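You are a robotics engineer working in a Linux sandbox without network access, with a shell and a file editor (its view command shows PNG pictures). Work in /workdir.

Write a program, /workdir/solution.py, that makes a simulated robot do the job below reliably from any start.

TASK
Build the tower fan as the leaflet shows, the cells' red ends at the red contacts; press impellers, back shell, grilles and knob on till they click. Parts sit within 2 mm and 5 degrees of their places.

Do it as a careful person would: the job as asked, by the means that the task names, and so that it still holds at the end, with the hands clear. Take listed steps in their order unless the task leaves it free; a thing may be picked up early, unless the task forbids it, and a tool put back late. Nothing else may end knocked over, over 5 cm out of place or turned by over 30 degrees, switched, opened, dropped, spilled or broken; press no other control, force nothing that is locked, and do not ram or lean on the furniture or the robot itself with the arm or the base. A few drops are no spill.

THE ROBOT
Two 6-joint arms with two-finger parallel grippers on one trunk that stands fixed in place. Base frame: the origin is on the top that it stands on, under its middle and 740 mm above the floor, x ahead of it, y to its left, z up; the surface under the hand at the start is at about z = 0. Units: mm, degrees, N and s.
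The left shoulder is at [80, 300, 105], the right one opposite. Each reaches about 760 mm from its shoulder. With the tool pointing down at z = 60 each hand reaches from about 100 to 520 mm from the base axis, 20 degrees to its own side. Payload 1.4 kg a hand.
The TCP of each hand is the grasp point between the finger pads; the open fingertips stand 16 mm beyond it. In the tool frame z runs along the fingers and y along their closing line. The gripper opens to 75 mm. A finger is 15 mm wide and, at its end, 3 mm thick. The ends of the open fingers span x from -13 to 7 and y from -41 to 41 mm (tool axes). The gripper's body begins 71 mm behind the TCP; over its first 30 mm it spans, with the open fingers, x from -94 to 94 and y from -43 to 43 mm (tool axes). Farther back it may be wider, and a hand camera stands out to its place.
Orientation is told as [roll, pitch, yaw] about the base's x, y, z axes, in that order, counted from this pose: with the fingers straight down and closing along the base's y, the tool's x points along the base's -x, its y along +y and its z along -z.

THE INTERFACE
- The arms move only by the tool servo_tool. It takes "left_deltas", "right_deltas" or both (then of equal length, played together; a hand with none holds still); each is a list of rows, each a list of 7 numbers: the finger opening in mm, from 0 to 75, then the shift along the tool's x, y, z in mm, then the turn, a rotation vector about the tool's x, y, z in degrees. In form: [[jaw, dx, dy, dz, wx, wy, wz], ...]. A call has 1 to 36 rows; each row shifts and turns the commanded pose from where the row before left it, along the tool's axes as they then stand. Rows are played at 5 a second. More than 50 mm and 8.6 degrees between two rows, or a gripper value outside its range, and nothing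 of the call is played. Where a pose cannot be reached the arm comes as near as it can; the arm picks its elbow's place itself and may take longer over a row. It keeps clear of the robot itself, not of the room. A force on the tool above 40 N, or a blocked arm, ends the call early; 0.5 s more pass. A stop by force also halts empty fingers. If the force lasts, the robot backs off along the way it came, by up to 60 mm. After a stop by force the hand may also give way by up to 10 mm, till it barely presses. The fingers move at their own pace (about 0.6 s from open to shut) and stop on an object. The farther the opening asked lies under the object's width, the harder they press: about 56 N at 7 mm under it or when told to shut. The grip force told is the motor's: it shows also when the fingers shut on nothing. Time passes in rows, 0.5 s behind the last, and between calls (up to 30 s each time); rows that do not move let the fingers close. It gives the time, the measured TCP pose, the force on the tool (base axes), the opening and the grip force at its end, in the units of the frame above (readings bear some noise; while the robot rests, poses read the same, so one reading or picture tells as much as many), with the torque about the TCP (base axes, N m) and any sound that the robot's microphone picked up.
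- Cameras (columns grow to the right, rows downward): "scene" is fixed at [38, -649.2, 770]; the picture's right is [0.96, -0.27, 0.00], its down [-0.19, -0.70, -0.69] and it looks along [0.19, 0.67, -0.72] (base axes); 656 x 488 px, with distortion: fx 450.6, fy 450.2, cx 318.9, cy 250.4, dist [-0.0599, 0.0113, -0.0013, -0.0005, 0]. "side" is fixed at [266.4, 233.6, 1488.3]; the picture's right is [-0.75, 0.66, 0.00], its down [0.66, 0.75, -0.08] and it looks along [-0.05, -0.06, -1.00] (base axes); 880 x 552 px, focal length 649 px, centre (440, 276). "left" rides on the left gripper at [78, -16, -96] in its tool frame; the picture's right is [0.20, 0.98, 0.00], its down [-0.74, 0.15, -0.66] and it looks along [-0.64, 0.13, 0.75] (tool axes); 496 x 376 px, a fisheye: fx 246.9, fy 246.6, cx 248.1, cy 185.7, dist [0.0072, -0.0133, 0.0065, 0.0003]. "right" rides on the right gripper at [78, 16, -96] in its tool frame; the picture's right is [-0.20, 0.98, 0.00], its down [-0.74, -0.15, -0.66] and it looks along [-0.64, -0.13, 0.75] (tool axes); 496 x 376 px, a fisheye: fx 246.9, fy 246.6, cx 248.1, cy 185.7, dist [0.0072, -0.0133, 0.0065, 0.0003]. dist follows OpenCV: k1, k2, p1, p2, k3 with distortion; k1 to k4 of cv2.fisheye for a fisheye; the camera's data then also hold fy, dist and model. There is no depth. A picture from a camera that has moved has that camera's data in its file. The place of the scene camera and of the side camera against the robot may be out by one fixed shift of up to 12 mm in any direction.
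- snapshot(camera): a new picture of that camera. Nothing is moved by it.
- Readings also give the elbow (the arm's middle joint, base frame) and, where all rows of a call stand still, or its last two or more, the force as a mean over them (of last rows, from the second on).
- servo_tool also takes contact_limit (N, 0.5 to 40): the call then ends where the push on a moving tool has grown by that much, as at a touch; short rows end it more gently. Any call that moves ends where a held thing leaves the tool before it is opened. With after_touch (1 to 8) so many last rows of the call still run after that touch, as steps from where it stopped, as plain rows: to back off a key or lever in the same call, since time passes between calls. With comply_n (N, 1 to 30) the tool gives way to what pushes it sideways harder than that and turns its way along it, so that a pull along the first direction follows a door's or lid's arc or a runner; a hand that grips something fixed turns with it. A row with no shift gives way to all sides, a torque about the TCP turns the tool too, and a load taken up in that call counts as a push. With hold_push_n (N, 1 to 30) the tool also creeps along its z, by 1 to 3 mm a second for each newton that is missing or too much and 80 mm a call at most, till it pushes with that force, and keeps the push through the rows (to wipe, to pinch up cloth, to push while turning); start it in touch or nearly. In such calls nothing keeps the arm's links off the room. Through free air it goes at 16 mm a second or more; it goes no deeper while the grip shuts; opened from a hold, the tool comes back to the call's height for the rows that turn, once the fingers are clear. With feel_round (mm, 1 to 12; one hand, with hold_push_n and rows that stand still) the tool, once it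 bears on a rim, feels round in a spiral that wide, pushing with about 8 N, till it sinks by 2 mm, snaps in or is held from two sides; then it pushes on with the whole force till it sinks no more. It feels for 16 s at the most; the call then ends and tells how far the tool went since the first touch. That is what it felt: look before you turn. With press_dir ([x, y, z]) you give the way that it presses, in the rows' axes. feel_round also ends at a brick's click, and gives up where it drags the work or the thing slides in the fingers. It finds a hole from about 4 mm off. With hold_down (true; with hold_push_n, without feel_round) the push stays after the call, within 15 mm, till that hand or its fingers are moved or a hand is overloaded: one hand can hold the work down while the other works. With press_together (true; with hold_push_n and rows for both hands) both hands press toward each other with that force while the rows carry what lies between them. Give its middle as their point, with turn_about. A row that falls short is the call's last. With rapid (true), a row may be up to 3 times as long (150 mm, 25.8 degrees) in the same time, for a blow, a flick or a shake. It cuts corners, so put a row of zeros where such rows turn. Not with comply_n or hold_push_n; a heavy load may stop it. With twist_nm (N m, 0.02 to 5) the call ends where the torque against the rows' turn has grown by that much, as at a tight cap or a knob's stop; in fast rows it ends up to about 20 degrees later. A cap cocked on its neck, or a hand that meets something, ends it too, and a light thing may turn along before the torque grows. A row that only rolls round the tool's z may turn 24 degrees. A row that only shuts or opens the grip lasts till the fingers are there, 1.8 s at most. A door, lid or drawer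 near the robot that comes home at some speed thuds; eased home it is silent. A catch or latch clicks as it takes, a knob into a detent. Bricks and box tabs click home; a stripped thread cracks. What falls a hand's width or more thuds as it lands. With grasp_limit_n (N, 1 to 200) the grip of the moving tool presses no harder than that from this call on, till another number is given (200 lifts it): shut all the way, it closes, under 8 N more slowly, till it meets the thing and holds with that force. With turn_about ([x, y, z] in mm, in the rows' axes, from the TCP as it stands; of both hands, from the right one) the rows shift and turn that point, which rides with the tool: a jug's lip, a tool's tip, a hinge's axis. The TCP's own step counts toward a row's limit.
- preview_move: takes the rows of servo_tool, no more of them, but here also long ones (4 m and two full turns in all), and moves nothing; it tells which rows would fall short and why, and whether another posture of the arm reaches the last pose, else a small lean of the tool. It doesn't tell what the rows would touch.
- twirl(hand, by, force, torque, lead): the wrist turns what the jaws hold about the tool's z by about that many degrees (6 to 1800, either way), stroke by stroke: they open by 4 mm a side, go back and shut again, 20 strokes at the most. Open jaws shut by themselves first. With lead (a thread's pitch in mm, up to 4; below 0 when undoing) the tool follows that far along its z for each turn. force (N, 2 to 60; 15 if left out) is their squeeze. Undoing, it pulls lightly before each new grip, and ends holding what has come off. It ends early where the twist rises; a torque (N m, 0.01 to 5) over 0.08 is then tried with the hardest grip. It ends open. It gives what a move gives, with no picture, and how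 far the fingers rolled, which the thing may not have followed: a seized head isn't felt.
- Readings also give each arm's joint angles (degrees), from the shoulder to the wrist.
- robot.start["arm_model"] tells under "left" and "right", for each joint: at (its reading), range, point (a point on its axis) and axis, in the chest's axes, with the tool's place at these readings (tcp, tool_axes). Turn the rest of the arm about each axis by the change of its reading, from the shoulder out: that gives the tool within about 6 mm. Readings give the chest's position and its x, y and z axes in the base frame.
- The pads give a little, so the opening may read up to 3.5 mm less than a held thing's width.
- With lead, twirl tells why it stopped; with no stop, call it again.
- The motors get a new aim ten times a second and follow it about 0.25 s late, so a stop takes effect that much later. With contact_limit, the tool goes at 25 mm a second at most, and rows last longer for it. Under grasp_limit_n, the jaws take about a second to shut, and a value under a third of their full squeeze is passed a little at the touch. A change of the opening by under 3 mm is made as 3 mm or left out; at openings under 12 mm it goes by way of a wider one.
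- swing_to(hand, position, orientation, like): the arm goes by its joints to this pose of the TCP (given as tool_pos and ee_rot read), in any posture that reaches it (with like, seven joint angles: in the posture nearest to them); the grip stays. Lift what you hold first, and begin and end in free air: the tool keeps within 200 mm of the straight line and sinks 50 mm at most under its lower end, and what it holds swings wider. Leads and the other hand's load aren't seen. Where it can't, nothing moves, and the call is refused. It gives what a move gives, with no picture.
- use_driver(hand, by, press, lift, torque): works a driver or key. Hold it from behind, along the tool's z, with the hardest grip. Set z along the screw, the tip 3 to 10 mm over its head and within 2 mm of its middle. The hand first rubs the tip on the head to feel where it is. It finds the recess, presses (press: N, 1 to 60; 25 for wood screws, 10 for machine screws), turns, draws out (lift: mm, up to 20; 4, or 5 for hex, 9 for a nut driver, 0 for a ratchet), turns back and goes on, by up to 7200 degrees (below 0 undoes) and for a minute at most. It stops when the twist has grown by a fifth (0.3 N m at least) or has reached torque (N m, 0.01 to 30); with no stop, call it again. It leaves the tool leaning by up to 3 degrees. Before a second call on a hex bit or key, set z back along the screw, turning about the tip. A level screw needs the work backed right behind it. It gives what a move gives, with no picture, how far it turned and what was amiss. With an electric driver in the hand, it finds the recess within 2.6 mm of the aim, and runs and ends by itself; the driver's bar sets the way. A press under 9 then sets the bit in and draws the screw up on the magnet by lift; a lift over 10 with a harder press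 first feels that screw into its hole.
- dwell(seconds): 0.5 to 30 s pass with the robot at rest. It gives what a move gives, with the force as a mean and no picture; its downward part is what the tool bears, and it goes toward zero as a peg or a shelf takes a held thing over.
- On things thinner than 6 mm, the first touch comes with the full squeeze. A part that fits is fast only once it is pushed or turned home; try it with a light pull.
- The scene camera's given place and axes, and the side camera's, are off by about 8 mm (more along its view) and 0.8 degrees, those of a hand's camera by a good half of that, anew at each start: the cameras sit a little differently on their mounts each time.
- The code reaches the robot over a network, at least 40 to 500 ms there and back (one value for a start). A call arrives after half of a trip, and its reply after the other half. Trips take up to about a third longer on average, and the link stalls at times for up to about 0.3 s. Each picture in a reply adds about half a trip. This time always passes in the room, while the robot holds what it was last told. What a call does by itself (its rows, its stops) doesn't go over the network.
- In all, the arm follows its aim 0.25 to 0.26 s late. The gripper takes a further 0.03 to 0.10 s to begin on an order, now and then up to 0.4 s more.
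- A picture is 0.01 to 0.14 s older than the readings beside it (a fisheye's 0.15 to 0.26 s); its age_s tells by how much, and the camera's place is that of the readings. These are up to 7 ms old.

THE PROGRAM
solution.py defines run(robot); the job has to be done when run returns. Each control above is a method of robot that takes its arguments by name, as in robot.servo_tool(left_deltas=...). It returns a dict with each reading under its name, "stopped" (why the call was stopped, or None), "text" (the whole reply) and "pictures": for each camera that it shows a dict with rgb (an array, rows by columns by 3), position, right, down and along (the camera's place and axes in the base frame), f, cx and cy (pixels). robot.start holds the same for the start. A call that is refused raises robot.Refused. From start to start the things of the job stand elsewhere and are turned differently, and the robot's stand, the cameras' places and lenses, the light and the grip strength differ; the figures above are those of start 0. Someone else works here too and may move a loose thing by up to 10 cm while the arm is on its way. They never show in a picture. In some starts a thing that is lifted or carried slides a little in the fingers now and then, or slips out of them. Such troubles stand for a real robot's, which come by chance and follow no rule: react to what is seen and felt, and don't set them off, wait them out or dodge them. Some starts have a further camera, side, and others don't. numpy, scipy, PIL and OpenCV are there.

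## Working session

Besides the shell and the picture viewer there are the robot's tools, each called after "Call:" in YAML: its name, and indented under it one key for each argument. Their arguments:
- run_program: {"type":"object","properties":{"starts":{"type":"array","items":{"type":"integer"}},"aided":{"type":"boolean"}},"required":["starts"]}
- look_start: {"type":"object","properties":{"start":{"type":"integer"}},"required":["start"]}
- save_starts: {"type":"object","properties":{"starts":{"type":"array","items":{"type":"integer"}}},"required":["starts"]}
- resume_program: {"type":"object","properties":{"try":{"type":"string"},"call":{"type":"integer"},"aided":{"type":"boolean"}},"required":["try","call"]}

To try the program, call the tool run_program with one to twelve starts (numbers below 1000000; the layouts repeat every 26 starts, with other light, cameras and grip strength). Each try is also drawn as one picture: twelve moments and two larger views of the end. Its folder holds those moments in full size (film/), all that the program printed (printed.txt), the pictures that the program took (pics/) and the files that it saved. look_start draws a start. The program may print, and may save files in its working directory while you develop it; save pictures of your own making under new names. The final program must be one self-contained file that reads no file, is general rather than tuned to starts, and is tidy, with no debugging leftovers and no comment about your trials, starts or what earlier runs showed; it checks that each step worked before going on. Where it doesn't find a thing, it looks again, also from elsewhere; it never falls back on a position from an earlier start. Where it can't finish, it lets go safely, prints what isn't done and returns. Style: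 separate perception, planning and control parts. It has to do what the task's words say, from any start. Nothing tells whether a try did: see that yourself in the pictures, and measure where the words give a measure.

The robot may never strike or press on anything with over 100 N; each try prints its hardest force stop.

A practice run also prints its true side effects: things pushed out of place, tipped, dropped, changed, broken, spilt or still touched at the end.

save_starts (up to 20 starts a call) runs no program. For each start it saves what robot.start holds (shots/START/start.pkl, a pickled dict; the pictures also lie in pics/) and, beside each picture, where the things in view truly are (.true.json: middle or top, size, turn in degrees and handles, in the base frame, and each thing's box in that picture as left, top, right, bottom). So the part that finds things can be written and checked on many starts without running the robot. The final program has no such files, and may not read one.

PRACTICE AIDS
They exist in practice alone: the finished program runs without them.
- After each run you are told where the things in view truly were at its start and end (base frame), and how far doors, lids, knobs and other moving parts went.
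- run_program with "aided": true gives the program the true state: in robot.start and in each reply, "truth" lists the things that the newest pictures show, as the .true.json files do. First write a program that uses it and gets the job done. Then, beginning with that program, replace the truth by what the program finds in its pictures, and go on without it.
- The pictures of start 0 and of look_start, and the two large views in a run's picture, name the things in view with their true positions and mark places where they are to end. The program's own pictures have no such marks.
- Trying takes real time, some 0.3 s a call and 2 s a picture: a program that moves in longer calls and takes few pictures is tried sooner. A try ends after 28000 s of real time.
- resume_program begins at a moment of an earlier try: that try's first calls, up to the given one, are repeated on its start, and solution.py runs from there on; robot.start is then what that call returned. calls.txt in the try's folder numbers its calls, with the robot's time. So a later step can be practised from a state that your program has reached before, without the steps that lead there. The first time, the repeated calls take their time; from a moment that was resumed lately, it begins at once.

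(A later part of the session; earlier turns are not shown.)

```bash
cd /workdir; cat src/a_head.py src/b_kin.py src/c_pic.py src/e_fit.py
```

```text
"""Builds the tower fan with two arms, by sight from the hand cameras.

Units are mm, degrees and N. Poses are 4x4 matrices. A small change of pose is a
"twist": a shift followed by a rotation vector.
"""
import functools
import itertools
import math
from dataclasses import dataclass
from typing import Callable

import cv2
import numpy as np

RAD = math.pi / 180
SIDES = {'left': 1, 'right': -1}


class Trouble(Exception):
    """A step that did not work."""


# ======================================================================= geometry

def rot(vector):
    return cv2.Rodrigues(np.array(vector, float) * RAD)[0]


def rotvec(matrix):
    sine = np.array([matrix[2, 1] - matrix[1, 2], matrix[0, 2] - matrix[2, 0], matrix[1, 0] - matrix[0, 1]]) / 2
    if matrix[0, 0] + matrix[1, 1] + matrix[2, 2] < 2.99:
        return cv2.Rodrigues(np.ascontiguousarray(matrix[:3, :3]))[0].ravel() / RAD
    return sine / np.sinc(math.asin(norm(sine)) / math.pi) / RAD


def pose(shift=(0, 0, 0), turn=(0, 0, 0)):
    out = np.eye(4)
    out[:3, :3] = rot(turn)
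    out[:3, 3] = shift
    return out


def moved(frame, twist):
    return frame @ pose(twist[:3], twist[3:])


def twist_of(frame):
    return np.concatenate([frame[:3, 3], rotvec(frame)])


def inv(frame):
    out = np.eye(4)
    out[:3, :3] = frame[:3, :3].T
    out[:3, 3] = -frame[:3, 3] @ frame[:3, :3]
    return out


def apply(frame, points):
    return np.asarray(points, float) @ frame[:3, :3].T + frame[:3, 3]


def adjoint(frame):
    """Turns a twist given in the frame into one given in its parent."""
    x, y, z = frame[:3, 3] * RAD
    out = np.zeros((6, 6))
    out[:3, :3] = out[3:, 3:] = frame[:3, :3]
    out[:3, 3:] = np.array([[0, -z, y], [z, 0, -x], [-y, x, 0]]) @ frame[:3, :3]
    return out


def norm(vectors):
    return np.sqrt((np.asarray(vectors) ** 2).sum(-1))


def yaw_of(frame):
    return math.atan2(frame[1, 0], frame[0, 0]) / RAD


def tilt_of(frame):
    return math.acos(min(1.0, max(-1.0, frame[2, 2]))) / RAD


def flat(x, y, z=0.0, yaw=0.0):
    return pose((x, y, z), (0, 0, yaw))


def wrap(angle, period=360.0):
    return (angle + period / 2) % period - period / 2


# ===================================================================== kinematics

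DOWN = np.diag([-1.0, 1.0, -1.0, 1.0])                  # the tool with its fingers straight down
ARM_BASE = np.array([60.0, 300.0, 105.0])               # of the left arm; the right one is its mirror image
SHOULDER, UPPER_ARM, FOREARM, FOREARM_BEND, WRIST = 20.0, 264.0, 252.24, 103.76, 74.0
TCP_FROM_WRIST = np.array([44.0, 0.0, 166.3])
JOINT_LOW = np.array([-148.0, -88, 2, -88, 2, -118])
JOINT_HIGH = np.array([173.0, 118, 175, 88, 178, 118])


def chain(side, q):
    """A point on each joint's axis, the axes, and the tool's pose."""
    swing = rot((0, 0, -side * q[0]))
    ahead, across, up = swing.T
    lean, rise = q[1] * RAD, (FOREARM_BEND - q[1] - q[2]) * RAD
    base = ARM_BASE * (1, side, 1)
    shoulder = base + SHOULDER * ahead
    elbow = shoulder + UPPER_ARM * (math.sin(lean) * ahead + math.cos(lean) * up)
    knuckle = elbow + FOREARM * (math.cos(rise) * ahead + math.sin(rise) * up)
    pitched = swing @ rot((0, q[1] + q[2] + q[3] - 180, 0))
    wrist = knuckle - WRIST * pitched[:, 2]
    tool = np.eye(4)
    tool[:3, :3] = pitched @ rot((side * (q[4] - 90), 0, 0)) @ rot((0, 0, side * q[5])) @ DOWN[:3, :3]
    tool[:3, 3] = wrist + tool[:3, :3] @ TCP_FROM_WRIST
    points = np.array([base, shoulder, elbow, knuckle, wrist, wrist])
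    axes = np.array([-side * up, across, across, across, side * pitched[:, 0], -side * tool[:3, 2]])
    return points, axes, tool


def forward(side, q):
    return chain(side, q)[2]


def jacobian(side, q, at):
    """Shift of the point `at` and turn of the tool, in base axes, for a degree of each joint."""
    points, axes, _ = chain(side, q)
    return np.vstack([np.cross(axes, at - points).T * RAD, axes.T])


def inverse(side, tool):
    """The joint angles for a pose of the tool, or None beyond the arm's length."""
    wrist = tool[:3, 3] - tool[:3, :3] @ TCP_FROM_WRIST - ARM_BASE * (1, side, 1)
    heading = math.atan2(wrist[1], wrist[0]) / RAD
    m = rot((0, 0, -heading)) @ tool[:3, :3] @ DOWN[:3, :3]
    pitch, roll, spin = math.atan2(m[0, 2], m[2, 2]), -math.asin(m[1, 2]), math.atan2(m[1, 0], m[1, 1])
    out = math.hypot(wrist[0], wrist[1]) - SHOULDER + WRIST * math.sin(pitch)
    up = wrist[2] + WRIST * math.cos(pitch)
    span = math.hypot(out, up)
    if not 30 < span < UPPER_ARM + FOREARM - 6:
        return None
    lean = math.atan2(out, up) - math.acos((UPPER_ARM ** 2 + span ** 2 - FOREARM ** 2) / (2 * UPPER_ARM * span))
    rise = math.atan2(up - UPPER_ARM * math.cos(lean), out - UPPER_ARM * math.sin(lean))
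    return np.array([-side * heading, lean / RAD, FOREARM_BEND - (lean + rise) / RAD,
                     180 - FOREARM_BEND + (pitch + rise) / RAD, 90 + side * roll / RAD, side * spin / RAD])


def joint_margin(q):
    return -99.0 if q is None else min((q - JOINT_LOW).min(), (JOINT_HIGH - q).min())


def read_tool(reply, hand):
    roll, pitch, yaw = reply[hand + '_ee_rot']
    return flat(*reply[hand + '_tool_pos'], yaw) @ pose(turn=(0, pitch, 0)) @ pose(turn=(roll, 0, 0)) @ DOWN


def read_joints(reply, hand):
    """The joint readings, made finer by the reading of the tool's pose."""
    q = np.delete(np.array(reply[hand + '_joint angles'], float), 2)
    told, model = read_tool(reply, hand), forward(SIDES[hand], q)
    weight = np.repeat([10.0, 25.0], 3)
    miss = np.concatenate([told[:3, 3] - model[:3, 3], rotvec(told @ inv(model))]) * weight
    slope = jacobian(SIDES[hand], q, model[:3, 3]) * weight[:, None]
    return q + np.linalg.solve(slope.T @ slope + np.eye(6) * 800, slope.T @ miss)


# ================================================== perception: pictures and edges

class Picture:
    """One picture of a hand's fisheye camera, with the readings that belong to it."""

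    def __init__(self, data, jaw):
        self.rgb = cv2.GaussianBlur(data['rgb'].astype(np.float32), (0, 0), 0.6)
        self.focal = np.array([data['f'], data.get('fy', data['f'])])
        self.centre = np.array([data['cx'], data['cy']])
        self.bend = np.array([*data['dist'][::-1], 1.0])
        self.size = np.array(self.rgb.shape[1::-1])
        self.jaw = jaw
        self.hidden = np.ones(self.rgb.shape[:2], np.uint8)
        cv2.circle(self.hidden, tuple(self.centre.astype(int)), int(1.08 * self.focal[0]), 0, -1)
        self.hidden[:3] = self.hidden[-3:] = self.hidden[:, :3] = self.hidden[:, -3:] = 1

    def project(self, points):
        """Pixels of points that are given in the camera's frame."""
        off = np.hypot(points[..., 0], points[..., 1]) + 1e-9
        angle = np.arctan2(off, points[..., 2])
        scale = angle * np.polyval(self.bend, np.minimum(angle, 1.3) ** 2) / off
        return points[..., :2] * scale[..., None] * self.focal + self.centre

    def rays(self, pixels):
        plane = (np.asarray(pixels, float) - self.centre) / self.focal
        angle = off = norm(plane) + 1e-9
        for _ in range(3):
            angle = off / np.polyval(self.bend, angle ** 2)
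        return np.concatenate([plane * (np.sin(angle) / off)[..., None], np.cos(angle)[..., None]], -1)

    def lookup(self, image, pixels):
        at = np.clip(np.rint(pixels), 0, self.size - 1).astype(int)
        return image[at[..., 1], at[..., 0]]

    def sample(self, pixels):
        return cv2.remap(self.rgb, pixels.astype(np.float32), None, cv2.INTER_LINEAR, borderMode=cv2.BORDER_REPLICATE)

    def cover(self, mask, points, margin):
        """Marks in the mask the hull of points that are given in the camera's frame."""
        hull = cv2.convexHull(np.rint(self.project(points)).astype(np.int32))
        cv2.fillConvexPoly(mask, hull, 1)
        if margin:
            cv2.polylines(mask, [hull], True, 1, 2 * margin)

    def find_edges(self, pixels, normals, tint, reach):
        """How far along each normal the nearest good edge lies, and its strength.

        The tint of an edge is the way that the colour changes along its normal; zeros stand for any change.
        """
        steps = np.arange(-reach - 1, reach + 1.1, 0.5)
        line = pixels[:, None] + steps[:, None] * normals[:, None]
        aside = normals[:, None, ::-1] * (1, -1)
        profile = (self.sample(line - aside) + self.sample(line) + self.sample(line + aside)) / 3
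        change = profile[:, 2:] - profile[:, :-2]
        slope = np.where(tint.any(1)[:, None], (change * tint[:, None]).sum(2), norm(change) / math.sqrt(3))
        before, middle, after = slope[:, :-2], slope[:, 1:-1], slope[:, 2:]
        steps = steps[2:-2]
        merit = np.where((middle >= before) & (middle > after), middle * np.exp(-0.5 * (steps / reach) ** 2), 0)
        pick = np.arange(len(pixels)), merit.argmax(1)
        before, middle, after = before[pick], middle[pick], after[pick]
        offset = steps[pick[1]] + 0.25 * (before - after) / np.minimum(before - 2 * middle + after, -1e-6)
        found = merit[pick] > 0
        return np.where(found, offset, 0), np.where(found, middle, 0)


# An outline is an array with a row for each point of a thing's edges: the point, the edge's direction, and its
# tint, which is how the colour on the edge's left differs from that on its right.
ANY, BRIGHT = (0, 0, 0), (1 / 3, 1 / 3, 1 / 3)
RED, GREEN, BLUE = (1, 0, 0), (0, 1, 0), (0, 0, 1)


def edge_rows(points, directions, tint):
    return np.hstack([points, np.broadcast_to(directions, points.shape), np.broadcast_to(tint, points.shape)])


def polyline(corners, spacing, tint):
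    rows = []
    for start, end in itertools.pairwise(np.array(corners, float)):
        length = norm(end - start)
        count = max(1, round(length / spacing))
        rows.append(edge_rows(start + np.outer((np.arange(count) + 0.5) / count, end - start),
                              (end - start) / length, tint))
    return np.vstack(rows)


def arc(centre, radius, spacing, tint, start=0.0, end=360.0):
    """A level arc; seen from above, its inside is on the left when the angle grows."""
    count = max(1, round(abs(end - start) * RAD * radius / spacing))
    angle = (start + (end - start) * (np.arange(count) + 0.5) / count) * RAD
    x, y, z = np.cos(angle), np.sin(angle), np.zeros(count)
    return edge_rows(centre + radius * np.stack([x, y, z], 1), np.sign(end - start) * np.stack([-y, x, z], 1), tint)


def match_outline(picture, outline, seen_at, reach, hidden):
    """Matches an outline, whose pose in the camera's frame is seen_at, with the picture's edges.

    Gives for each point in view: how far off its edge lies, the edge's strength, and how the point moves
    across the edge with a twist of the thing.
    """
    points = apply(seen_at, outline[:, :3])
    pixels = picture.project(points)
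    shown = picture.lookup(hidden, pixels) == 0
    outline, points, pixels = outline[shown], points[shown], pixels[shown]
    if not len(outline):
        return np.zeros(0), np.zeros(0), np.zeros((0, 6))
    drift = (picture.project(points[:, None] + 0.01 * seen_at[:3, :3].T) - pixels[:, None]) / 0.01
    along = (outline[:, 3:6, None] * drift).sum(1)
    normals = along[:, ::-1] * (1, -1) / (norm(along)[:, None] + 1e-9)
    offset, strength = picture.find_edges(pixels, normals, outline[:, 6:], reach)
    slope = (drift * normals[:, None]).sum(2)
    return offset, strength, np.hstack([slope, np.cross(outline[:, :3], slope) * RAD])


def edge_weights(offset, strength, reach):
    """Weak and far edges count little."""
    spread = max(0.45, reach / 3.5)
    return np.clip(strength / 6 - 0.3, 0, 1) / (spread ** 2 + offset ** 2) * (abs(offset) < 4 * spread)


# ============================================================ perception: fitting

class Fit:
    """A thing's pose in the camera's frame, and how well the picture bears it out."""

    def __init__(self, seen_at, information, matched, shown, total):
        self.seen_at, self.information, self.matched = seen_at, information, matched
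        self.support = matched / max(shown, 1)
        self.shown = shown / max(total, 1)


def outline_for(outline_of, seen_at, coarseness=1.0):
    eye = inv(seen_at)[:3, 3]
    return outline_of(eye, coarseness * max(1.0, norm(eye) / 120))


def fit_outline(picture, outline_of, expected, spread, reaches, hidden=None, start=None, coarseness=1.0):
    """Fits a thing that is expected at a pose in the camera's frame, give or take a twist of the size spread.

    Blur moves all edges a little toward their darker sides; that shift is fitted along with the pose.
    """
    hidden = picture.hidden if hidden is None else hidden
    seen_at = expected if start is None else start
    prior = np.diag(1 / np.square([*spread, 0.15]))
    for count, reach in enumerate(reaches):
        if count % 3 == 0:
            outline = outline_for(outline_of, seen_at, coarseness)
        offset, strength, slope = match_outline(picture, outline, seen_at, reach, hidden)
        slope = np.hstack([slope, np.ones((len(slope), 1))])
        pull, step = prior @ np.append(twist_of(inv(seen_at) @ expected), 0), np.zeros(7)
        for _ in range(2):
            weight = 0.25 * edge_weights(offset - slope @ step, strength, reach)
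            information = slope.T @ (slope * weight[:, None])
            step = np.linalg.solve(information + prior, slope.T @ (weight * offset) + pull)
        seen_at = moved(seen_at, step[:6])
    matched = np.sum((abs(offset - slope @ step) < 0.85) & (strength > 2.5))
    shared = information[6, :6]
    information = information[:6, :6] - np.outer(shared, shared) / (information[6, 6] + prior[6, 6])
    return Fit(seen_at, information, matched, len(offset), len(outline))


def closing_in(reach):
    """Search widths in pixels, from reach down to the finest."""
    return [max(2, round(reach * 0.72 ** step)) for step in range(3 + round(math.log(reach / 2) / 0.33))]


def seek(picture, outline_of, seen_at, reach, hidden):
    """Shifts a pose across the view, by up to reach pixels, till its outline lies on edges. Gives a score, too."""
    outline = placed(seen_at, outline_for(outline_of, seen_at, 2.0))
    pixels = picture.project(outline[:, :3])
    along = picture.project(outline[:, :3] + 0.01 * outline[:, 3:6]) - pixels
    across = 2 * along[:, ::-1] * (1, -1) / (norm(along)[:, None] + 1e-9)
    steps = 2.0 * np.arange(-math.ceil(reach / 2), math.ceil(reach / 2) + 1)
    shifts = np.stack(np.meshgrid(steps, steps), -1).reshape(-1, 1, 2)
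    change = (picture.sample(pixels + shifts + across) - picture.sample(pixels + shifts - across)) * outline[:, 6:]
    scores = (np.clip(change.sum(2) / 20, -0.5, 1) * (picture.lookup(hidden, pixels + shifts) == 0)).mean(1)
    middle = outline[:, :3].mean(0)
    there = picture.rays(picture.project(middle) + shifts[scores.argmax(), 0]) * norm(middle)
    return scores.max(), pose(there - middle) @ seen_at


# A finger's corners, with y counted outward from its pad: the tip, then up its outer edge, and up its back edge.
FINGER_FRONT = np.array([[4.8, 0, 16.2], [6.4, 1.8, 13.6], [7.0, 6.4, -13.5], [7.4, 23.2, -54.6], [4.5, 23.4, -61.8]])
FINGER_BACK = np.array([[-56.0, 1.7, -43.4], [-8.2, -0.4, 14.1], [4.8, 0, 16.2]])


def finger(corners, jaw, side):
    return (corners + (0, jaw / 2, 0)) * (1, side, 1)


def finger_outline(jaw):
    edges = [FINGER_FRONT, FINGER_BACK] if jaw > 60 else [FINGER_FRONT]
    return np.vstack([polyline(finger(corners, jaw, side), 2, np.multiply(RED, side))
                      for side in (-1, 1) for corners in edges])


def hide_hand(picture, mount):
    """Marks what the hand itself covers in the picture."""
    tool = inv(mount)
    for side in (-1, 1):
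        tip = np.vstack([FINGER_FRONT[:3], FINGER_BACK[1:], (-31, 0, -16)])
        root = np.vstack([FINGER_FRONT[2:], (-31, 0, -16), (-80, 0, -68), (-60, 20, -68), (8, 23, -68), (8, 0, -68)])
        for corners in (tip, root):
            picture.cover(picture.hidden, apply(tool, finger(corners, picture.jaw, side)), 2)
    plate = [(x, y, z) for x, z in ((7, -69), (7, -95), (-40, -69)) for y in np.linspace(-52, 52, 5)]
    picture.cover(picture.hidden, apply(tool, plate), 3)


def fit_mount(pictures, nominal):
    """Where the camera sits on the tool, from the fingers' outlines. Gives the pose and its information matrix."""
    prior = np.diag(1 / np.square([4, 4, 7, 0.5, 0.5, 0.5]))
    best = (-1, nominal, prior)
    for depth in (0, -8, 8):
        mount = moved(nominal, (0, 0, depth, 0, 0, 0))
        for reach in [20] + closing_in(20):
            information, pull, matched = prior.copy(), prior @ twist_of(inv(mount) @ nominal), 0
            for picture in pictures:
                offset, strength, slope = match_outline(picture, finger_outline(picture.jaw), inv(mount), reach,
                                                        picture.hidden)
                weight = edge_weights(offset, strength, reach) * 0.1 / len(pictures)
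                slope = -slope @ adjoint(mount)
                information += slope.T @ (slope * weight[:, None])
                pull += slope.T @ (weight * offset)
                matched += np.sum((abs(offset) < 0.7) & (strength > 2.5))
            mount = moved(mount, np.linalg.solve(information, pull))
        best = max(best, (matched, mount, information), key=lambda found: found[0])
    return best[1:]
```

```bash
cd /workdir; cat src/d_shapes.py src/f_rig.py
```

```text
# ================================================== perception: shapes of the parts
#
# A part's frame lies in the middle of its underside, with z up. The front shell's lies in its top face, with x
# toward the round end. Each outline function takes the camera's place in that frame and a spacing of the points.
# A tube (inner radius, outer radius, low, high) is an upright solid that may hide edges.

SHELL_TOP = 25.0                                        # height of the front shell's top face above the table
SHELL_END, SHELL_HALF, SHELL_WALL = 153.55, 30.15, 2.75
WELLS, WELL_RADIUS, BAY_END = (-0.5, 61.5, 123.5), 25.55, -31.0
BOARD_X = -131.5
BACK_TOP, COLLAR_TOP = 37.4, 42.2
CELL_RADIUS = 8.75
YELLOW, LIME, LEAF, NAVY = (0.5, 0.5, -1), (0, 1, -0.4), (-1, 1, 0), (-0.7, 0, 0.7)
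PALE, MINT, CRIMSON = (0, 0.3, 0.7), (-0.4, 0.7, 0.5), (0.7, -0.7, 0)

MOTOR_TUBES = [(19.2, 25.1, 0, 27.5), (19.2, 21.3, 27.5, 31.6), (-1, 12, 0, 24)]
DUCT_TUBES = [(21.5, 25.9, 0, 3), (18, 23.4, 3, 14), (16.9, 22.3, 14, 25.2)]
COLLAR_TUBES = [(23.1, 26.5, BACK_TOP, COLLAR_TOP)]
BOARD_TUBES = [(-1, 9, 1, 14), (-1, 4.5, 14, 51)]


def ring(radius, z, spacing, tint, x=0.0, y=0.0):
    """A level circle, with the tint inside it or, for a radius below 0, outside."""
    return arc((x, y, z), abs(radius), spacing, tint, 0, math.copysign(360, radius))


def bearing(point):
    return math.atan2(point[1], point[0]) / RAD


def flanks(eye, radius, low, high, spacing, tint, foot=True):
    """The two sides of an upright cylinder, and the near part of its foot."""
    away = math.hypot(eye[0], eye[1])
    if away < radius * 1.15:
        return np.zeros((0, 9))
    heading, half = bearing(eye), math.acos(radius / away) / RAD
    first, last = (radius * rot((0, 0, heading + turn))[:2, 0] for turn in (-half, half))
    rows = [polyline([(*first, high), (*first, low)], spacing * 1.5, tint),
            polyline([(*last, low), (*last, high)], spacing * 1.5, tint)]
    if foot:
        rows.append(arc((0, 0, low), radius, spacing, tint, heading - half, heading + half))
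    return np.vstack(rows)


def placed(frame, outline):
    return np.hstack([apply(frame, outline[:, :3]), outline[:, 3:6] @ frame[:3, :3].T, outline[:, 6:]])


def in_sight(outline, eye, tubes, frame=np.eye(4)):
    """The outline without the points that tubes, which stand in the frame, hide from the eye."""
    points = apply(inv(frame), outline[:, :3])
    ray = apply(inv(frame), eye) - points
    nearest = -(points[:, :2] * ray[:, :2]).sum(1) / ((ray[:, :2] ** 2).sum(1) + 1e-9)
    hidden = np.zeros(len(points), bool)
    for inner, outer, low, high in tubes:
        first, last = np.sort(np.clip((np.array([[low], [high]]) - points[:, 2]) / (ray[:, 2] + 1e-9), 0, 1), 0)
        *ends, least = (norm(points[:, :2] + part[:, None] * ray[:, :2])
                        for part in (first, last, np.clip(nearest, first, last)))
        hidden |= (last > first + 1e-3) & (least < outer - 0.4) & (np.maximum(*ends) > inner + 0.4)
    return outline[~hidden]


def silhouette(eye, patches, spacing, tint):
    """The outer edge, as the eye sees it, of a small body that is made of flat patches."""
    ahead = patches.mean((0, 1)) - eye
    scale, right = 5 * norm(ahead), np.cross(ahead, (0.01, 0, 1))
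    axes = np.array([right, np.cross(ahead, right), ahead])
    axes /= norm(axes)[:, None]
    seen = (patches - eye) @ axes.T
    depth = np.zeros((260, 260), np.float32)
    for corners, far in zip(np.rint((seen[..., :2] / seen[..., 2:] * scale + 130) * 16), seen[..., 2].mean(1)):
        cv2.fillConvexPoly(depth, corners.astype(np.int32), float(far), shift=4)
    edge = max(cv2.findContours((depth > 0).astype(np.uint8), cv2.RETR_EXTERNAL, cv2.CHAIN_APPROX_NONE)[0], key=len)
    edge, before, after = (np.roll(edge[:, 0], shift, 0)[::max(1, round(3 * spacing))] for shift in (0, 4, -4))
    smooth = ((before - edge) * (after - edge)).sum(1) < -0.8 * norm(before - edge) * norm(after - edge)
    points = np.hstack([(edge - 130) / scale, np.ones((len(edge), 1))]) * depth[edge[:, 1], edge[:, 0], None]
    along = (after - before) / (norm(after - before)[:, None] + 1e-9)
    return edge_rows(points @ axes + eye, along @ axes[:2], tint)[smooth]


def shell_rim(z, spacing, tint):
    end, half = -SHELL_END, SHELL_HALF
    return np.vstack([polyline([(WELLS[2], half, z), (end + 3, half, z)], spacing, tint),
                      polyline([(end, half - 3, z), (end, 3 - half, z)], spacing, tint),
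                      polyline([(end + 3, -half, z), (WELLS[2], -half, z)], spacing, tint),
                      arc((WELLS[2], 0, z), half, spacing, tint, -90, 90)])


def front_outline(eye, spacing, wells=WELLS):
    end, half = SHELL_WALL - SHELL_END, SHELL_HALF - SHELL_WALL
    bay = polyline([(BAY_END, -half, 0), (end, -half, 0), (end, half, 0), (BAY_END, half, 0), (BAY_END, -half, 0)],
                   spacing * 1.5, BLUE)
    return np.vstack([shell_rim(0, spacing * 1.5, BLUE), bay] + [ring(-WELL_RADIUS, 0, spacing, BLUE, x) for x in wells])


def back_outline(eye, spacing, collars=WELLS):
    foot = shell_rim(0, spacing * 1.5, NAVY)
    facing = ((eye - foot[:, :3]) * foot[:, [4, 3, 5]] * (1, -1, 0)).sum(1) > 0.1 * norm(eye - foot[:, :3])
    outline = np.vstack([shell_rim(BACK_TOP, spacing * 1.5, BLUE), foot[facing],
                         ring(-4.8, BACK_TOP, spacing / 2, BLUE, BOARD_X)]
                        + [ring(-23.1, COLLAR_TOP, spacing, BLUE, x) for x in collars])
    for x in WELLS:
        outline = in_sight(outline, eye, COLLAR_TUBES, flat(x, 0))
    return outline


def motor_outline(eye, spacing):
    shoulder = [arc((0, 0, 27.5), 25.1, spacing, PALE, bearing(eye) + turn, bearing(eye) + turn + 65)
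                for turn in (75, -140)]
    outline = np.vstack([ring(-19.2, 31.6, spacing, PALE), flanks(eye, 25.1, 0, 27.5, spacing, PALE)] + shoulder)
    return in_sight(outline, eye, MOTOR_TUBES)


def duct_outline(eye, spacing):
    skirt = arc((0, 0, 2.95), 25.9, spacing * 1.5, MINT, bearing(eye) - 90, bearing(eye) + 90)
    return np.vstack([ring(-16.87, 25.2, spacing, MINT), ring(22.26, 25.2, spacing, MINT), skirt])


def grille_outline(eye, spacing):
    return np.vstack([ring(29.23, 11.2, spacing, PALE), ring(-26.2, 11.2, spacing * 1.5, PALE),
                      flanks(eye, 29.23, 0, 11.2, spacing * 1.5, PALE)])


def knob_outline(eye, spacing):
    return np.vstack([ring(11.07, 13.75, spacing / 1.5, PALE), flanks(eye, 11.07, 0, 13.75, spacing / 1.5, PALE)])


def impeller_patches():
    """A conical hub with a dome, and seven helical blades."""
    def surface(radius, angle, z):
        grid = np.stack(np.broadcast_arrays(radius * np.cos(angle * RAD), radius * np.sin(angle * RAD), z), -1)
        return np.stack([grid[:-1, :-1], grid[:-1, 1:], grid[1:, 1:], grid[1:, :-1]], 2).reshape(-1, 4, 3)

    hub = np.array([[14.45, 0], [8.7, 11.35], [7.5, 13.05], [4.35, 14.3], [0, 14.75]])
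    rise = np.linspace(0, 1, 4)
    radius = 7.7 + np.array([[0], [0.5], [1]]) * (11.1 - 2.35 * rise)
    blades = [surface(radius, 360 / 7 * blade + 54.5 * (rise - 0.5) + face / radius / RAD, 12.9 * rise - 0.4)
              for blade in range(7) for face in (-0.83, 0.83)]
    return np.vstack([surface(hub[:, :1], np.arange(0, 361, 22.5), hub[:, 1:])] + blades)


IMPELLER_PATCHES = impeller_patches()


def impeller_outline(eye, spacing):
    return silhouette(eye, IMPELLER_PATCHES, spacing, YELLOW)


CELL_AXIS = pose((0, 0, 8.6), (0, -90, 0))              # its z points to the red end, which lies toward -x


def cell_outline(eye, spacing):
    eye = apply(inv(CELL_AXIS), eye)

    def hoop(z, far_side, way, tint):
        middle = bearing(eye) + 180 * far_side
        return arc((0, 0, z), CELL_RADIUS, spacing / 1.5, tint, middle - 65 * way, middle + 65 * way)

    ends = [hoop(z, eye[2] / z > 1, 1 if eye[2] > z else -1, tint) for z, tint in ((-31.7, LIME), (31.6, CRIMSON))]
    return placed(CELL_AXIS, np.vstack([flanks(eye, CELL_RADIUS, -30.5, 23.3, spacing, LIME, False),
                                        hoop(24.3, False, 1, CRIMSON)] + ends))


def board_outline(eye, spacing):
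    edge = polyline([(-15, -23, 0.9), (15, -23, 0.9), (15, 23, 0.9), (-15, 23, 0.9), (-15, -23, 0.9)], spacing, LEAF)
    holes = [ring(-2.3, 0.9, spacing / 1.5, LEAF, 0, y) for y in (-17, 17)]
    return in_sight(np.vstack([edge] + holes), eye, BOARD_TUBES)


@dataclass(frozen=True, eq=False)
class Kind:
    name: str
    outline: Callable
    colour: str
    period: float                                       # a turn by this angle leaves it the same; 0 if it is round
    bodies: list                                        # upright cylinders (x, y, radius, height) that fill it


def in_line(half_length, radius, height):
    return [(x, 0, radius, height) for x in np.linspace(radius - half_length, half_length - radius, 9)]


MOTOR = Kind('motor', motor_outline, 'pale', 0, [(0, 0, 25, 31.6)])
IMPELLER = Kind('impeller', impeller_outline, 'yellow', 360 / 7, [(0, 0, 18.7, 14.7)])
DUCT = Kind('duct', duct_outline, 'pale', 0, [(0, 0, 26, 3), (0, 0, 23.5, 25.5)])
CELL = Kind('cell', cell_outline, 'lime', 360, in_line(32.5, CELL_RADIUS, 17.3))
BOARD = Kind('board', board_outline, 'leaf', 180, [(0, -10, 17, 3), (0, 10, 17, 3), (0, 0, 8, 14), (0, 0, 3.5, 51)])
BACK = Kind('back shell', back_outline, 'blue', 360, in_line(SHELL_END + 3, 31.5, COLLAR_TOP))
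GRILLE = Kind('grille', grille_outline, 'pale', 0, [(0, 0, 29.3, 11.8)])
KNOB = Kind('knob', knob_outline, 'pale', 0, [(0, 0, 11.2, 15)])
KIT = {MOTOR: 3, IMPELLER: 3, DUCT: 3, CELL: 2, BOARD: 1, BACK: 1, GRILLE: 3, KNOB: 1}


# ======================================================= perception: self-calibration

class Rig:
    """Turns an arm's readings into true poses of its tool and camera.

    Its unknowns are, six each: the joints' offsets, their play, and small errors in the poses of the arm's base,
    of the fingers on the wrist, and of the camera on the tool.
    """
    EXPECTED = np.array([0, 0.7, 0, 0, 0, 0] + [0.15, 0.05, 0.02, 0.06, 0.12, 0.09] + [0, 0, -2, 0, -0.9, 0]
                        + [1, 0.4, -2.9, 0, 0, 0] + [0] * 6)
    SPREAD = np.array([1, 1, 1, 3, 3, 3] + [0.03] * 6 + [15, 15, 6, 0.3, 0.3, 0.2] + [1, 1, 1.5, 0.3, 0.3, 0.1] + [4] * 6)

    def __init__(self, side, home):
        """The readings of the TCP's place are nearly true at the joint angles home."""
        self.side = side
        self.values = self.EXPECTED.copy()
        self.seen_mount = flat(78, -16 * side, -96, 90 - 11.6 * side) @ pose(turn=(-41, 0, 0))
        self.adjust(0)
        at_home = adjoint(inv(forward(side, home)))[:3] @ self.camera_slope(home, np.zeros(6))
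        at_home[:, 24:] = 0
        self.prior = np.diag(1 / self.SPREAD ** 2) + at_home.T @ at_home / 1.5 ** 2

    def learn_mount(self, pictures):
        self.seen_mount, self.prior[24:, 24:] = fit_mount(pictures, self.seen_mount)
        self.adjust(0)

    def adjust(self, change):
        self.values = self.values + change
        self.offset, self.play = self.values[:6], self.values[6:12]
        foot = pose(ARM_BASE * (1, self.side, 1))
        self.base = moved(foot, self.values[12:18]) @ inv(foot)
        self.fingers = moved(np.eye(4), self.values[18:24])
        self.mount = moved(self.seen_mount, self.values[24:])

    def angles(self, q, way):
        """The links' angles, for readings q and the way (-1 to 1) that each joint last turned."""
        return q + self.offset - self.play * way

    def tool(self, angles):
        return self.base @ forward(self.side, angles) @ self.fingers

    def solve(self, tool):
        return inverse(self.side, inv(self.base) @ tool @ inv(self.fingers))

    def camera(self, q, way):
        return self.tool(self.angles(q, way)) @ self.mount

    def camera_slope(self, q, way):
        """The camera's twist, in the base frame, for a unit of each unknown."""
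        angles = self.angles(q, way)
        joints, tool = jacobian(self.side, angles, np.zeros(3)), self.tool(angles)
        return np.hstack([joints, -joints * way, adjoint(pose(ARM_BASE * (1, self.side, 1))), adjoint(tool),
                          adjoint(tool @ self.mount)])


def calibrate(rigs, places, sightings, rounds):
    """Adjusts the rigs, and the level poses of the things in places, to the sightings (view, thing, fit)."""
    size = len(Rig.SPREAD)
    first = {rig: size * n for n, rig in enumerate(rigs)}
    first.update({thing: size * len(rigs) + 3 * n for n, thing in enumerate(places)})
    total = size * len(rigs) + 3 * len(places)
    floor = np.diag(np.square([0.25] * 3 + [0.12] * 3))
    for count in range(rounds):
        information, pull = np.eye(total) * 1e-3, np.zeros(total)
        for rig in rigs:
            own = slice(first[rig], first[rig] + size)
            information[own, own] = rig.prior
            pull[own] = rig.prior @ (Rig.EXPECTED - rig.values)
        slopes = {view: (view.camera, view.rig.camera_slope(view.q, view.way)) for view in {s[0] for s in sightings}}
        for view, thing, fit in sightings:
            camera, slope = slopes[view]
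            seen = camera @ fit.seen_at
            miss = twist_of(inv(seen) @ places[thing])
            slope = np.hstack([adjoint(inv(seen)) @ slope, -np.eye(6)[:, [0, 1, 5]]])
            weight = np.linalg.solve(np.eye(6) + fit.information @ floor, fit.information)
            weight /= 1 + miss @ weight @ miss / (12 * 8.0 ** max(0, rounds - count - 2))
            own = np.r_[first[view.rig]:first[view.rig] + size, first[thing]:first[thing] + 3]
            information[np.ix_(own, own)] += slope.T @ weight @ slope
            pull[own] += slope.T @ weight @ miss
        change = np.linalg.solve(information, pull)
        for rig in rigs:
            rig.adjust(change[first[rig]:first[rig] + size])
        for thing in places:
            x, y, yaw = change[first[thing]:first[thing] + 3]
            places[thing] = places[thing] @ flat(x, y, 0, yaw)


class View:
    """A picture, with the readings of the arm that took it."""

    def __init__(self, picture, rig, q, way):
        self.picture, self.rig, self.q, self.way = picture, rig, q, way

    @property
    def camera(self):
        return self.rig.camera(self.q, self.way)

    def on_level(self, pixels, z):
        """The points at the height z that show at these pixels."""
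        camera = self.camera
        rays = self.picture.rays(pixels) @ camera[:3, :3].T
        return camera[:3, 3] + rays * ((z - camera[2, 3]) / np.minimum(rays[..., 2:], -0.05))
```

```bash
cd /workdir; cat src/g_find.py src/h_world.py
```

```text
# ===================================================== perception: finding the parts

CRADLE_HEIGHT = 8.0                                     # a cell may lie in a cradle


@functools.lru_cache(64)
def colour_masks(picture):
    """Which pixels have the table's colour, and which that of some part."""
    light = np.log(picture.rgb + 8)
    tone = np.stack([light[..., 1], light[..., 1] - light[..., 0], light[..., 2] - light[..., 1]], -1)
    brown = (picture.hidden == 0) & (abs(tone[..., 1] + 0.15) < 0.15) & (abs(tone[..., 2] + 0.2) < 0.14)
    table = np.median(tone[brown][::7], 0) if brown.sum() > 3000 else np.array([4.65, -0.13, -0.15])
    bright, green, blue = (tone - table).transpose(2, 0, 1)
    return {'table': (abs(bright) < 0.45) & (abs(green) < 0.1) & (abs(blue) < 0.11),
            'pale': (bright > 0.22) & (blue > 0.02) & (blue < 0.4) & (green > 0) & (green < 0.35),
            'yellow': (blue < -0.4) & (green < 0.12) & (green > -0.35),
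            'lime': (blue < -0.17) & (green > 0.14) & (bright > 0.15),
            'leaf': (green > 0.35) & (blue < 0.05) & (bright < 0.4),
            'blue': green + blue > 0.7}


def from_above(view, colour, places):
    """Which of the places show the colour, and which are in plain sight."""
    points = apply(inv(view.camera), places)
    pixels = view.picture.project(points)
    plain = (view.picture.lookup(view.picture.hidden, pixels) == 0) & (points[..., 2] > 0)
    return view.picture.lookup(colour_masks(view.picture)[colour], pixels) & plain, plain


def grid(centre, half, cell, z):
    steps = cell * np.arange(-round(half / cell), round(half / cell) + 1)
    return np.stack(np.broadcast_arrays(centre[0] + steps[:, None], centre[1] + steps, z), -1)


def spread_over(values, kernel):
    return cv2.filter2D(values.astype(np.float32), -1, kernel.astype(np.float32), borderType=cv2.BORDER_CONSTANT)


def blue_bars(view):
    """Rough poses of the blue bars of a shell's size in a view, the likeliest first."""
    places, patch = grid(view.camera[:2, 3], 450, 6, 30), grid((0, 0), SHELL_END + 30, 6, 0)
    blue, plain = from_above(view, 'blue', places)
    if blue.sum() < 70:
        return []
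    yaws, scores = np.arange(0, 180, 6), []
    for yaw in yaws:
        along, across, _ = abs(patch @ rot((0, 0, yaw))).transpose(2, 0, 1)
        inside, around = (along < SHELL_END) & (across < SHELL_HALF), (along < SHELL_END + 25) & (across < 50)
        scores.append(spread_over(blue, 2.7 * inside - around) - spread_over(plain, 0.7 * inside))
    best, which = np.max(scores, 0), np.argmax(scores, 0)
    bars = []
    while len(bars) < 2 and best.max() > 60:
        at = np.unravel_index(best.argmax(), best.shape)
        bars.append(flat(*places[at][:2], 0, yaws[which[at]]))
        local = apply(inv(bars[-1]), places)
        best[(abs(local[..., 0]) < 2 * SHELL_END) & (abs(local[..., 1]) < 55)] = 0
    return bars


def fit_bar(view, outline_of, guesses, spread=(25, 15, 12, 3, 3, 5)):
    """The best fit of a shell's outline, starting from each of some rough poses."""
    world = inv(view.camera)
    rough = [fit_outline(view.picture, outline_of, world @ guess, spread, (14, 11, 8, 6, 4, 3), coarseness=3)
             for guess in guesses]
    best = max(rough, key=lambda fit: fit.matched * fit.support)
    return fit_outline(view.picture, outline_of, best.seen_at, spread, (6, 4, 3, 2))


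def find_shell(views, outline_of, z, taken=None):
    """A shell's rough pose, from views that may be out by some degrees, or None. It isn't near the pose taken."""
    found = []
    for view in sorted(views, key=lambda view: -colour_masks(view.picture)['blue'].sum()):
        for bar in blue_bars(view):
            if taken is not None and abs((inv(taken) @ bar)[1, 3]) < 45:
                continue
            fit = fit_bar(view, outline_of, [bar @ flat(x, 0, z, yaw) for yaw in (0, 180) for x in (0, -30, 30)])
            if fit.support > 0.8 and fit.shown > 0.3:
                found.append((fit.shown * fit.support ** 8, levelled(view.camera @ fit.seen_at, z)))
                if fit.support > 0.92 and fit.shown > 0.5:
                    return found[-1][1]
    return max(found, key=lambda item: item[0])[1] if found else None


def sight_front_shell(view, shell, widely):
    """A fit of the empty front shell near its known pose, or None."""
    shifts = itertools.product((0, -25, 25), (0, -20, 20)) if widely else [(0, 0)]
    fit = fit_bar(view, front_outline, [shell @ flat(x, y) for x, y in shifts])
    near = norm((view.camera @ fit.seen_at - shell)[:3, 3]) < (45 if widely else 15)
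    return fit if near and fit.support > 0.72 and fit.shown > 0.2 else None


def levelled(frame, z):
    return flat(frame[0, 3], frame[1, 3], z, yaw_of(frame))


def sight(view, kind, guess, doubt, yaws=(0,), hidden=None):
    """The best fit of a part that lies level, within doubt mm of the guess and turned by one of the yaws."""
    picture, world = view.picture, inv(view.camera)
    hidden = picture.hidden if hidden is None else hidden
    if kind is BACK:
        return fit_bar(view, kind.outline, [guess], (doubt, doubt, 3, 1, 1, 3))
    reach = doubt * picture.focal[0] / norm((world @ guess)[:3, 3])
    starts = sorted((seek(picture, kind.outline, world @ guess @ flat(0, 0, 0, yaw), reach, hidden) for yaw in yaws),
                    key=lambda start: -start[0])
    fits = [fit_outline(picture, kind.outline, world @ levelled(view.camera @ start, guess[2, 3]),
                        (doubt, doubt, 1 + doubt / 6, 0.4, 0.4, 8), (5, 4, 3, 2, 2), hidden, start)
            for _, start in starts[:2]]
    return max(fits, key=lambda fit: fit.support)


def blobs(view, colour, inner, outer, z, least):
    """Places where a ring or spot of the colour, with these radii and at that height, stands out."""
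    places = grid(view.camera[:2, 3], 340, 3.5, z)
    (coloured, plain), (table, _) = from_above(view, colour, places), from_above(view, 'table', places)
    radius = norm(grid((0, 0), outer + 30, 3.5, 0))
    within, around, beyond = (radius >= inner) & (radius <= outer), abs(radius - outer - 14) < 4, radius > outer + 16

    def share(mask, kernel):
        return spread_over(mask, kernel) / (spread_over(plain, kernel) + 0.05 * kernel.sum())

    likely = (spread_over(plain, within) > 0.6 * within.sum()) & (share(table, beyond) > 0.15)
    score = cv2.GaussianBlur((share(coloured, within) - 1.2 * share(coloured, around)) * likely, (0, 0), 0.7)
    return places[(score > least) & (score >= cv2.dilate(score, (radius < outer + 6).astype(np.uint8))), :2]


# Kinds that look alike from afar, and the inner radius, outer radius, height and least contrast of their spot.
SPOTS = [((MOTOR, DUCT, GRILLE), 14, 25, 22, 0.17), ((KNOB,), 0, 11, 12, 0.5), ((IMPELLER,), 0, 16, 7, 0.35),
         ((CELL,), 0, 16, 12, 0.25), ((BOARD,), 0, 20, 1, 0.2)]


def detect(view, kinds):
    """The small parts of these kinds that a view shows plainly, as (kind, pose, merit)."""
    found = []
    for alike, *spot in SPOTS:
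        if not set(alike) & set(kinds):
            continue
        for x, y in blobs(view, alike[0].colour, *spot):
            tries = [(kind, sight(view, kind, flat(x, y, CRADLE_HEIGHT / 2 * (kind is CELL)), 12,
                                  np.arange(0, kind.period or 1, 10))) for kind in alike]
            kind, fit = max(tries, key=lambda tried: tried[1].support)
            seen = view.camera @ fit.seen_at
            if kind in kinds and fit.support > 0.7 and fit.shown > 0.6 and abs(seen[2, 3]) < 12 and tilt_of(seen) < 3:
                found.append((kind, seen, fit.support ** 3 * fit.shown * 200 / norm(fit.seen_at[:3, 3])))
    return found


# ===================================================== perception: the model of the room

MAP_CELL = 8.0
MAP = np.stack(np.broadcast_arrays(np.arange(-300, 900, MAP_CELL)[:, None], np.arange(-960, 960, MAP_CELL), 0.0), -1)
FIXTURES = [(0, 0, 52, 75), (0, 0, 30, 900)]            # the mast's foot and pole, as upright cylinders
FIXTURES += [(ARM_BASE[0], side * ARM_BASE[1], 48, 150) for side in SIDES.values()]


@dataclass(eq=False)
class Part:
    """A part, with its pose on the table or, once it is built in, in the front shell's frame."""
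    kind: Kind
    pose: np.ndarray
    merit: float = 1.0


def bodies_at(cylinders, frame):
    """Upright cylinders (x, y, radius, top) moved to a level frame."""
    return [(*apply(frame, (x, y, 0))[:2], radius, top + frame[2, 3]) for x, y, radius, top in cylinders]


def overlap(first, second):
    a, b = (np.array(bodies_at(part.kind.bodies, part.pose)) for part in (first, second))
    return (a[:, None, 2] + b[:, 2] - norm(a[:, None, :2] - b[:, :2])).max()


def map_index(points):
    at = np.clip(np.rint((np.asarray(points)[..., :2] - MAP[0, 0, :2]) / MAP_CELL), 0, np.array(MAP.shape[:2]) - 1)
    return at[..., 0].astype(int), at[..., 1].astype(int)


def distance_from(mask):
    return MAP_CELL * cv2.distanceTransform((~mask).astype(np.uint8), cv2.DIST_L2, 5)


class World:
    """What is known of the table and the things on it."""

    def __init__(self):
        self.shell = None
        self.loose, self.built = [], []
        self.views = []
        self.table = np.zeros(MAP.shape[:2], bool)
        self.headroom = np.full(MAP.shape[:2], 999.0)

    def draw_map(self):
        """Maps the bare table, and the distance to the tall pale things: the leaflet and the walls."""
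        table, pale = np.zeros((2, *MAP.shape[:2]))
        for view in self.views:
            weight = np.minimum(1, 300 / norm(MAP - view.camera[:3, 3])) ** 3
            table += weight * from_above(view, 'table', MAP)[0]
            pale += weight * from_above(view, 'pale', MAP)[0]
        self.table = table > 0.5 * pale + 0.05
        square = np.ones((11, 11), np.uint8)
        tall = cv2.morphologyEx(((pale > 0.03) & ~self.table).astype(np.uint8), cv2.MORPH_CLOSE, square[:5, :5])
        self.headroom = distance_from(cv2.morphologyEx(tall, cv2.MORPH_OPEN, square) > 0)

    def note(self, kind, seen, merit):
        """Takes in that a part was seen at a pose, and gives the part."""
        for part in self.loose:
            if part.kind is kind and norm((part.pose - seen)[:2, 3]) < 17:
                if merit > part.merit / 2:
                    part.pose = levelled(seen, lying_height(kind, seen))
                part.merit += merit
                return part
        self.loose.append(Part(kind, levelled(seen, lying_height(kind, seen)), merit))
        return self.loose[-1]

    def weed_out(self):
        """Forgets parts that lie where another one, a shell or a tall thing is."""
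        kept = [Part(BACK, self.shell)]
        for part in sorted(self.loose, key=lambda part: -part.merit * (0.3 if part.kind is KNOB else 1)):
            if self.headroom[map_index(part.pose[:3, 3])] > 0 and all(overlap(part, other) < 12 for other in kept):
                kept.append(part)
        self.loose = kept[1:]

    def of_kind(self, kind):
        return [part for part in self.loose if part.kind is kind]

    def missing(self):
        return [kind for kind, count in KIT.items() if sum(p.kind is kind for p in self.loose + self.built) < count]

    def obstacles(self, without=None):
        """All low things and the robot's fixed parts, as upright cylinders."""
        rows = FIXTURES + bodies_at(in_line(SHELL_END + 3, 32, 0), self.shell)
        for part in self.built:
            rows += bodies_at(part.kind.bodies, self.shell @ part.pose)
        for part in self.loose:
            rows += bodies_at(part.kind.bodies, part.pose) if part is not without else []
        return np.array(rows)


def lying_height(kind, seen):
    return CRADLE_HEIGHT if kind is CELL and seen[2, 3] > CRADLE_HEIGHT / 2 else 0.0


def sight_part(view, part, doubt):
    """A fit of a loose part near its known pose, or None if it isn't plainly seen there."""
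    middle = apply(inv(view.camera), part.pose[:3, 3])
    if part.kind is not BACK and view.picture.lookup(view.picture.hidden, view.picture.project(middle)):
        return None
    fit = sight(view, part.kind, part.pose, doubt, (0, -17, 17) if part.kind is IMPELLER else (0,))
    return fit if fit.support > 0.72 and fit.shown > (0.25 if part.kind is BACK else 0.6) else None


def calibrate_on_parts(world, rigs, sightings):
    """Refines the rigs, the shell's pose and the parts' poses together; sightings are those of the shell."""
    marks = [part for part in world.loose if part.kind is not CELL]
    sightings = sightings + [(view, part, fit) for view in world.views for part in marks
                             if norm(part.pose[:3, 3] - view.camera[:3, 3]) < 340
                             for fit in [sight_part(view, part, 8)] if fit]
    places = {'shell': world.shell, **{part: part.pose for part in marks}}
    calibrate(rigs, places, sightings, 5)
    world.shell = places['shell']
    for part in marks:
        part.pose = places[part]


def assembly_outline(built):
    """The outline function of the front shell with the parts that are built into it."""
    def free_of(kind):
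        return [x for x in WELLS if not any(p.kind is kind and abs(p.pose[0, 3] - x) < 20 for p in built)]

    def own(part, outline_of, eye, spacing):
        return placed(part.pose, outline_of(apply(inv(part.pose), eye), spacing))

    def outline(eye, spacing):
        back = [part for part in built if part.kind is BACK]
        if back:
            shown = [part for part in built if part.kind is GRILLE]
            rows = [own(back[0], functools.partial(back_outline, collars=free_of(GRILLE)), eye, spacing)]
        else:
            shown = [part for part in built if part.kind in (DUCT, BOARD)
                     or part.kind is MOTOR and any(abs(part.pose[0, 3] - x) < 20 for x in free_of(DUCT))]
            rows = [front_outline(eye, spacing, free_of(MOTOR))]
        rows = np.vstack(rows + [own(part, part.kind.outline, eye, spacing) for part in shown])
        rows = rows[rows[:, 2] > -4]
        for part in built:
            if not back or part.kind is GRILLE:
                for x, y, radius, top in part.kind.bodies:
                    rows = in_sight(rows, eye, [(-1, radius - 0.3, 0.5, top - 0.8)], part.pose @ flat(x, y))
        return rows

    return outline


def hiding(picture, kind, seen_at):
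    """What the hand and a held part cover in a picture."""
    hidden = picture.hidden.copy()
    rims = [ring(radius, z, 4, ANY, x, y)[:, :3] for x, y, radius, top in kind.bodies for z in (0, top)]
    for piece in np.array_split(np.arange(len(rims)), 1 + 4 * (kind is BACK)):
        picture.cover(hidden, apply(seen_at, np.vstack(rims[max(0, piece[0] - 2):piece[-1] + 1])), 3)
    return hidden
```

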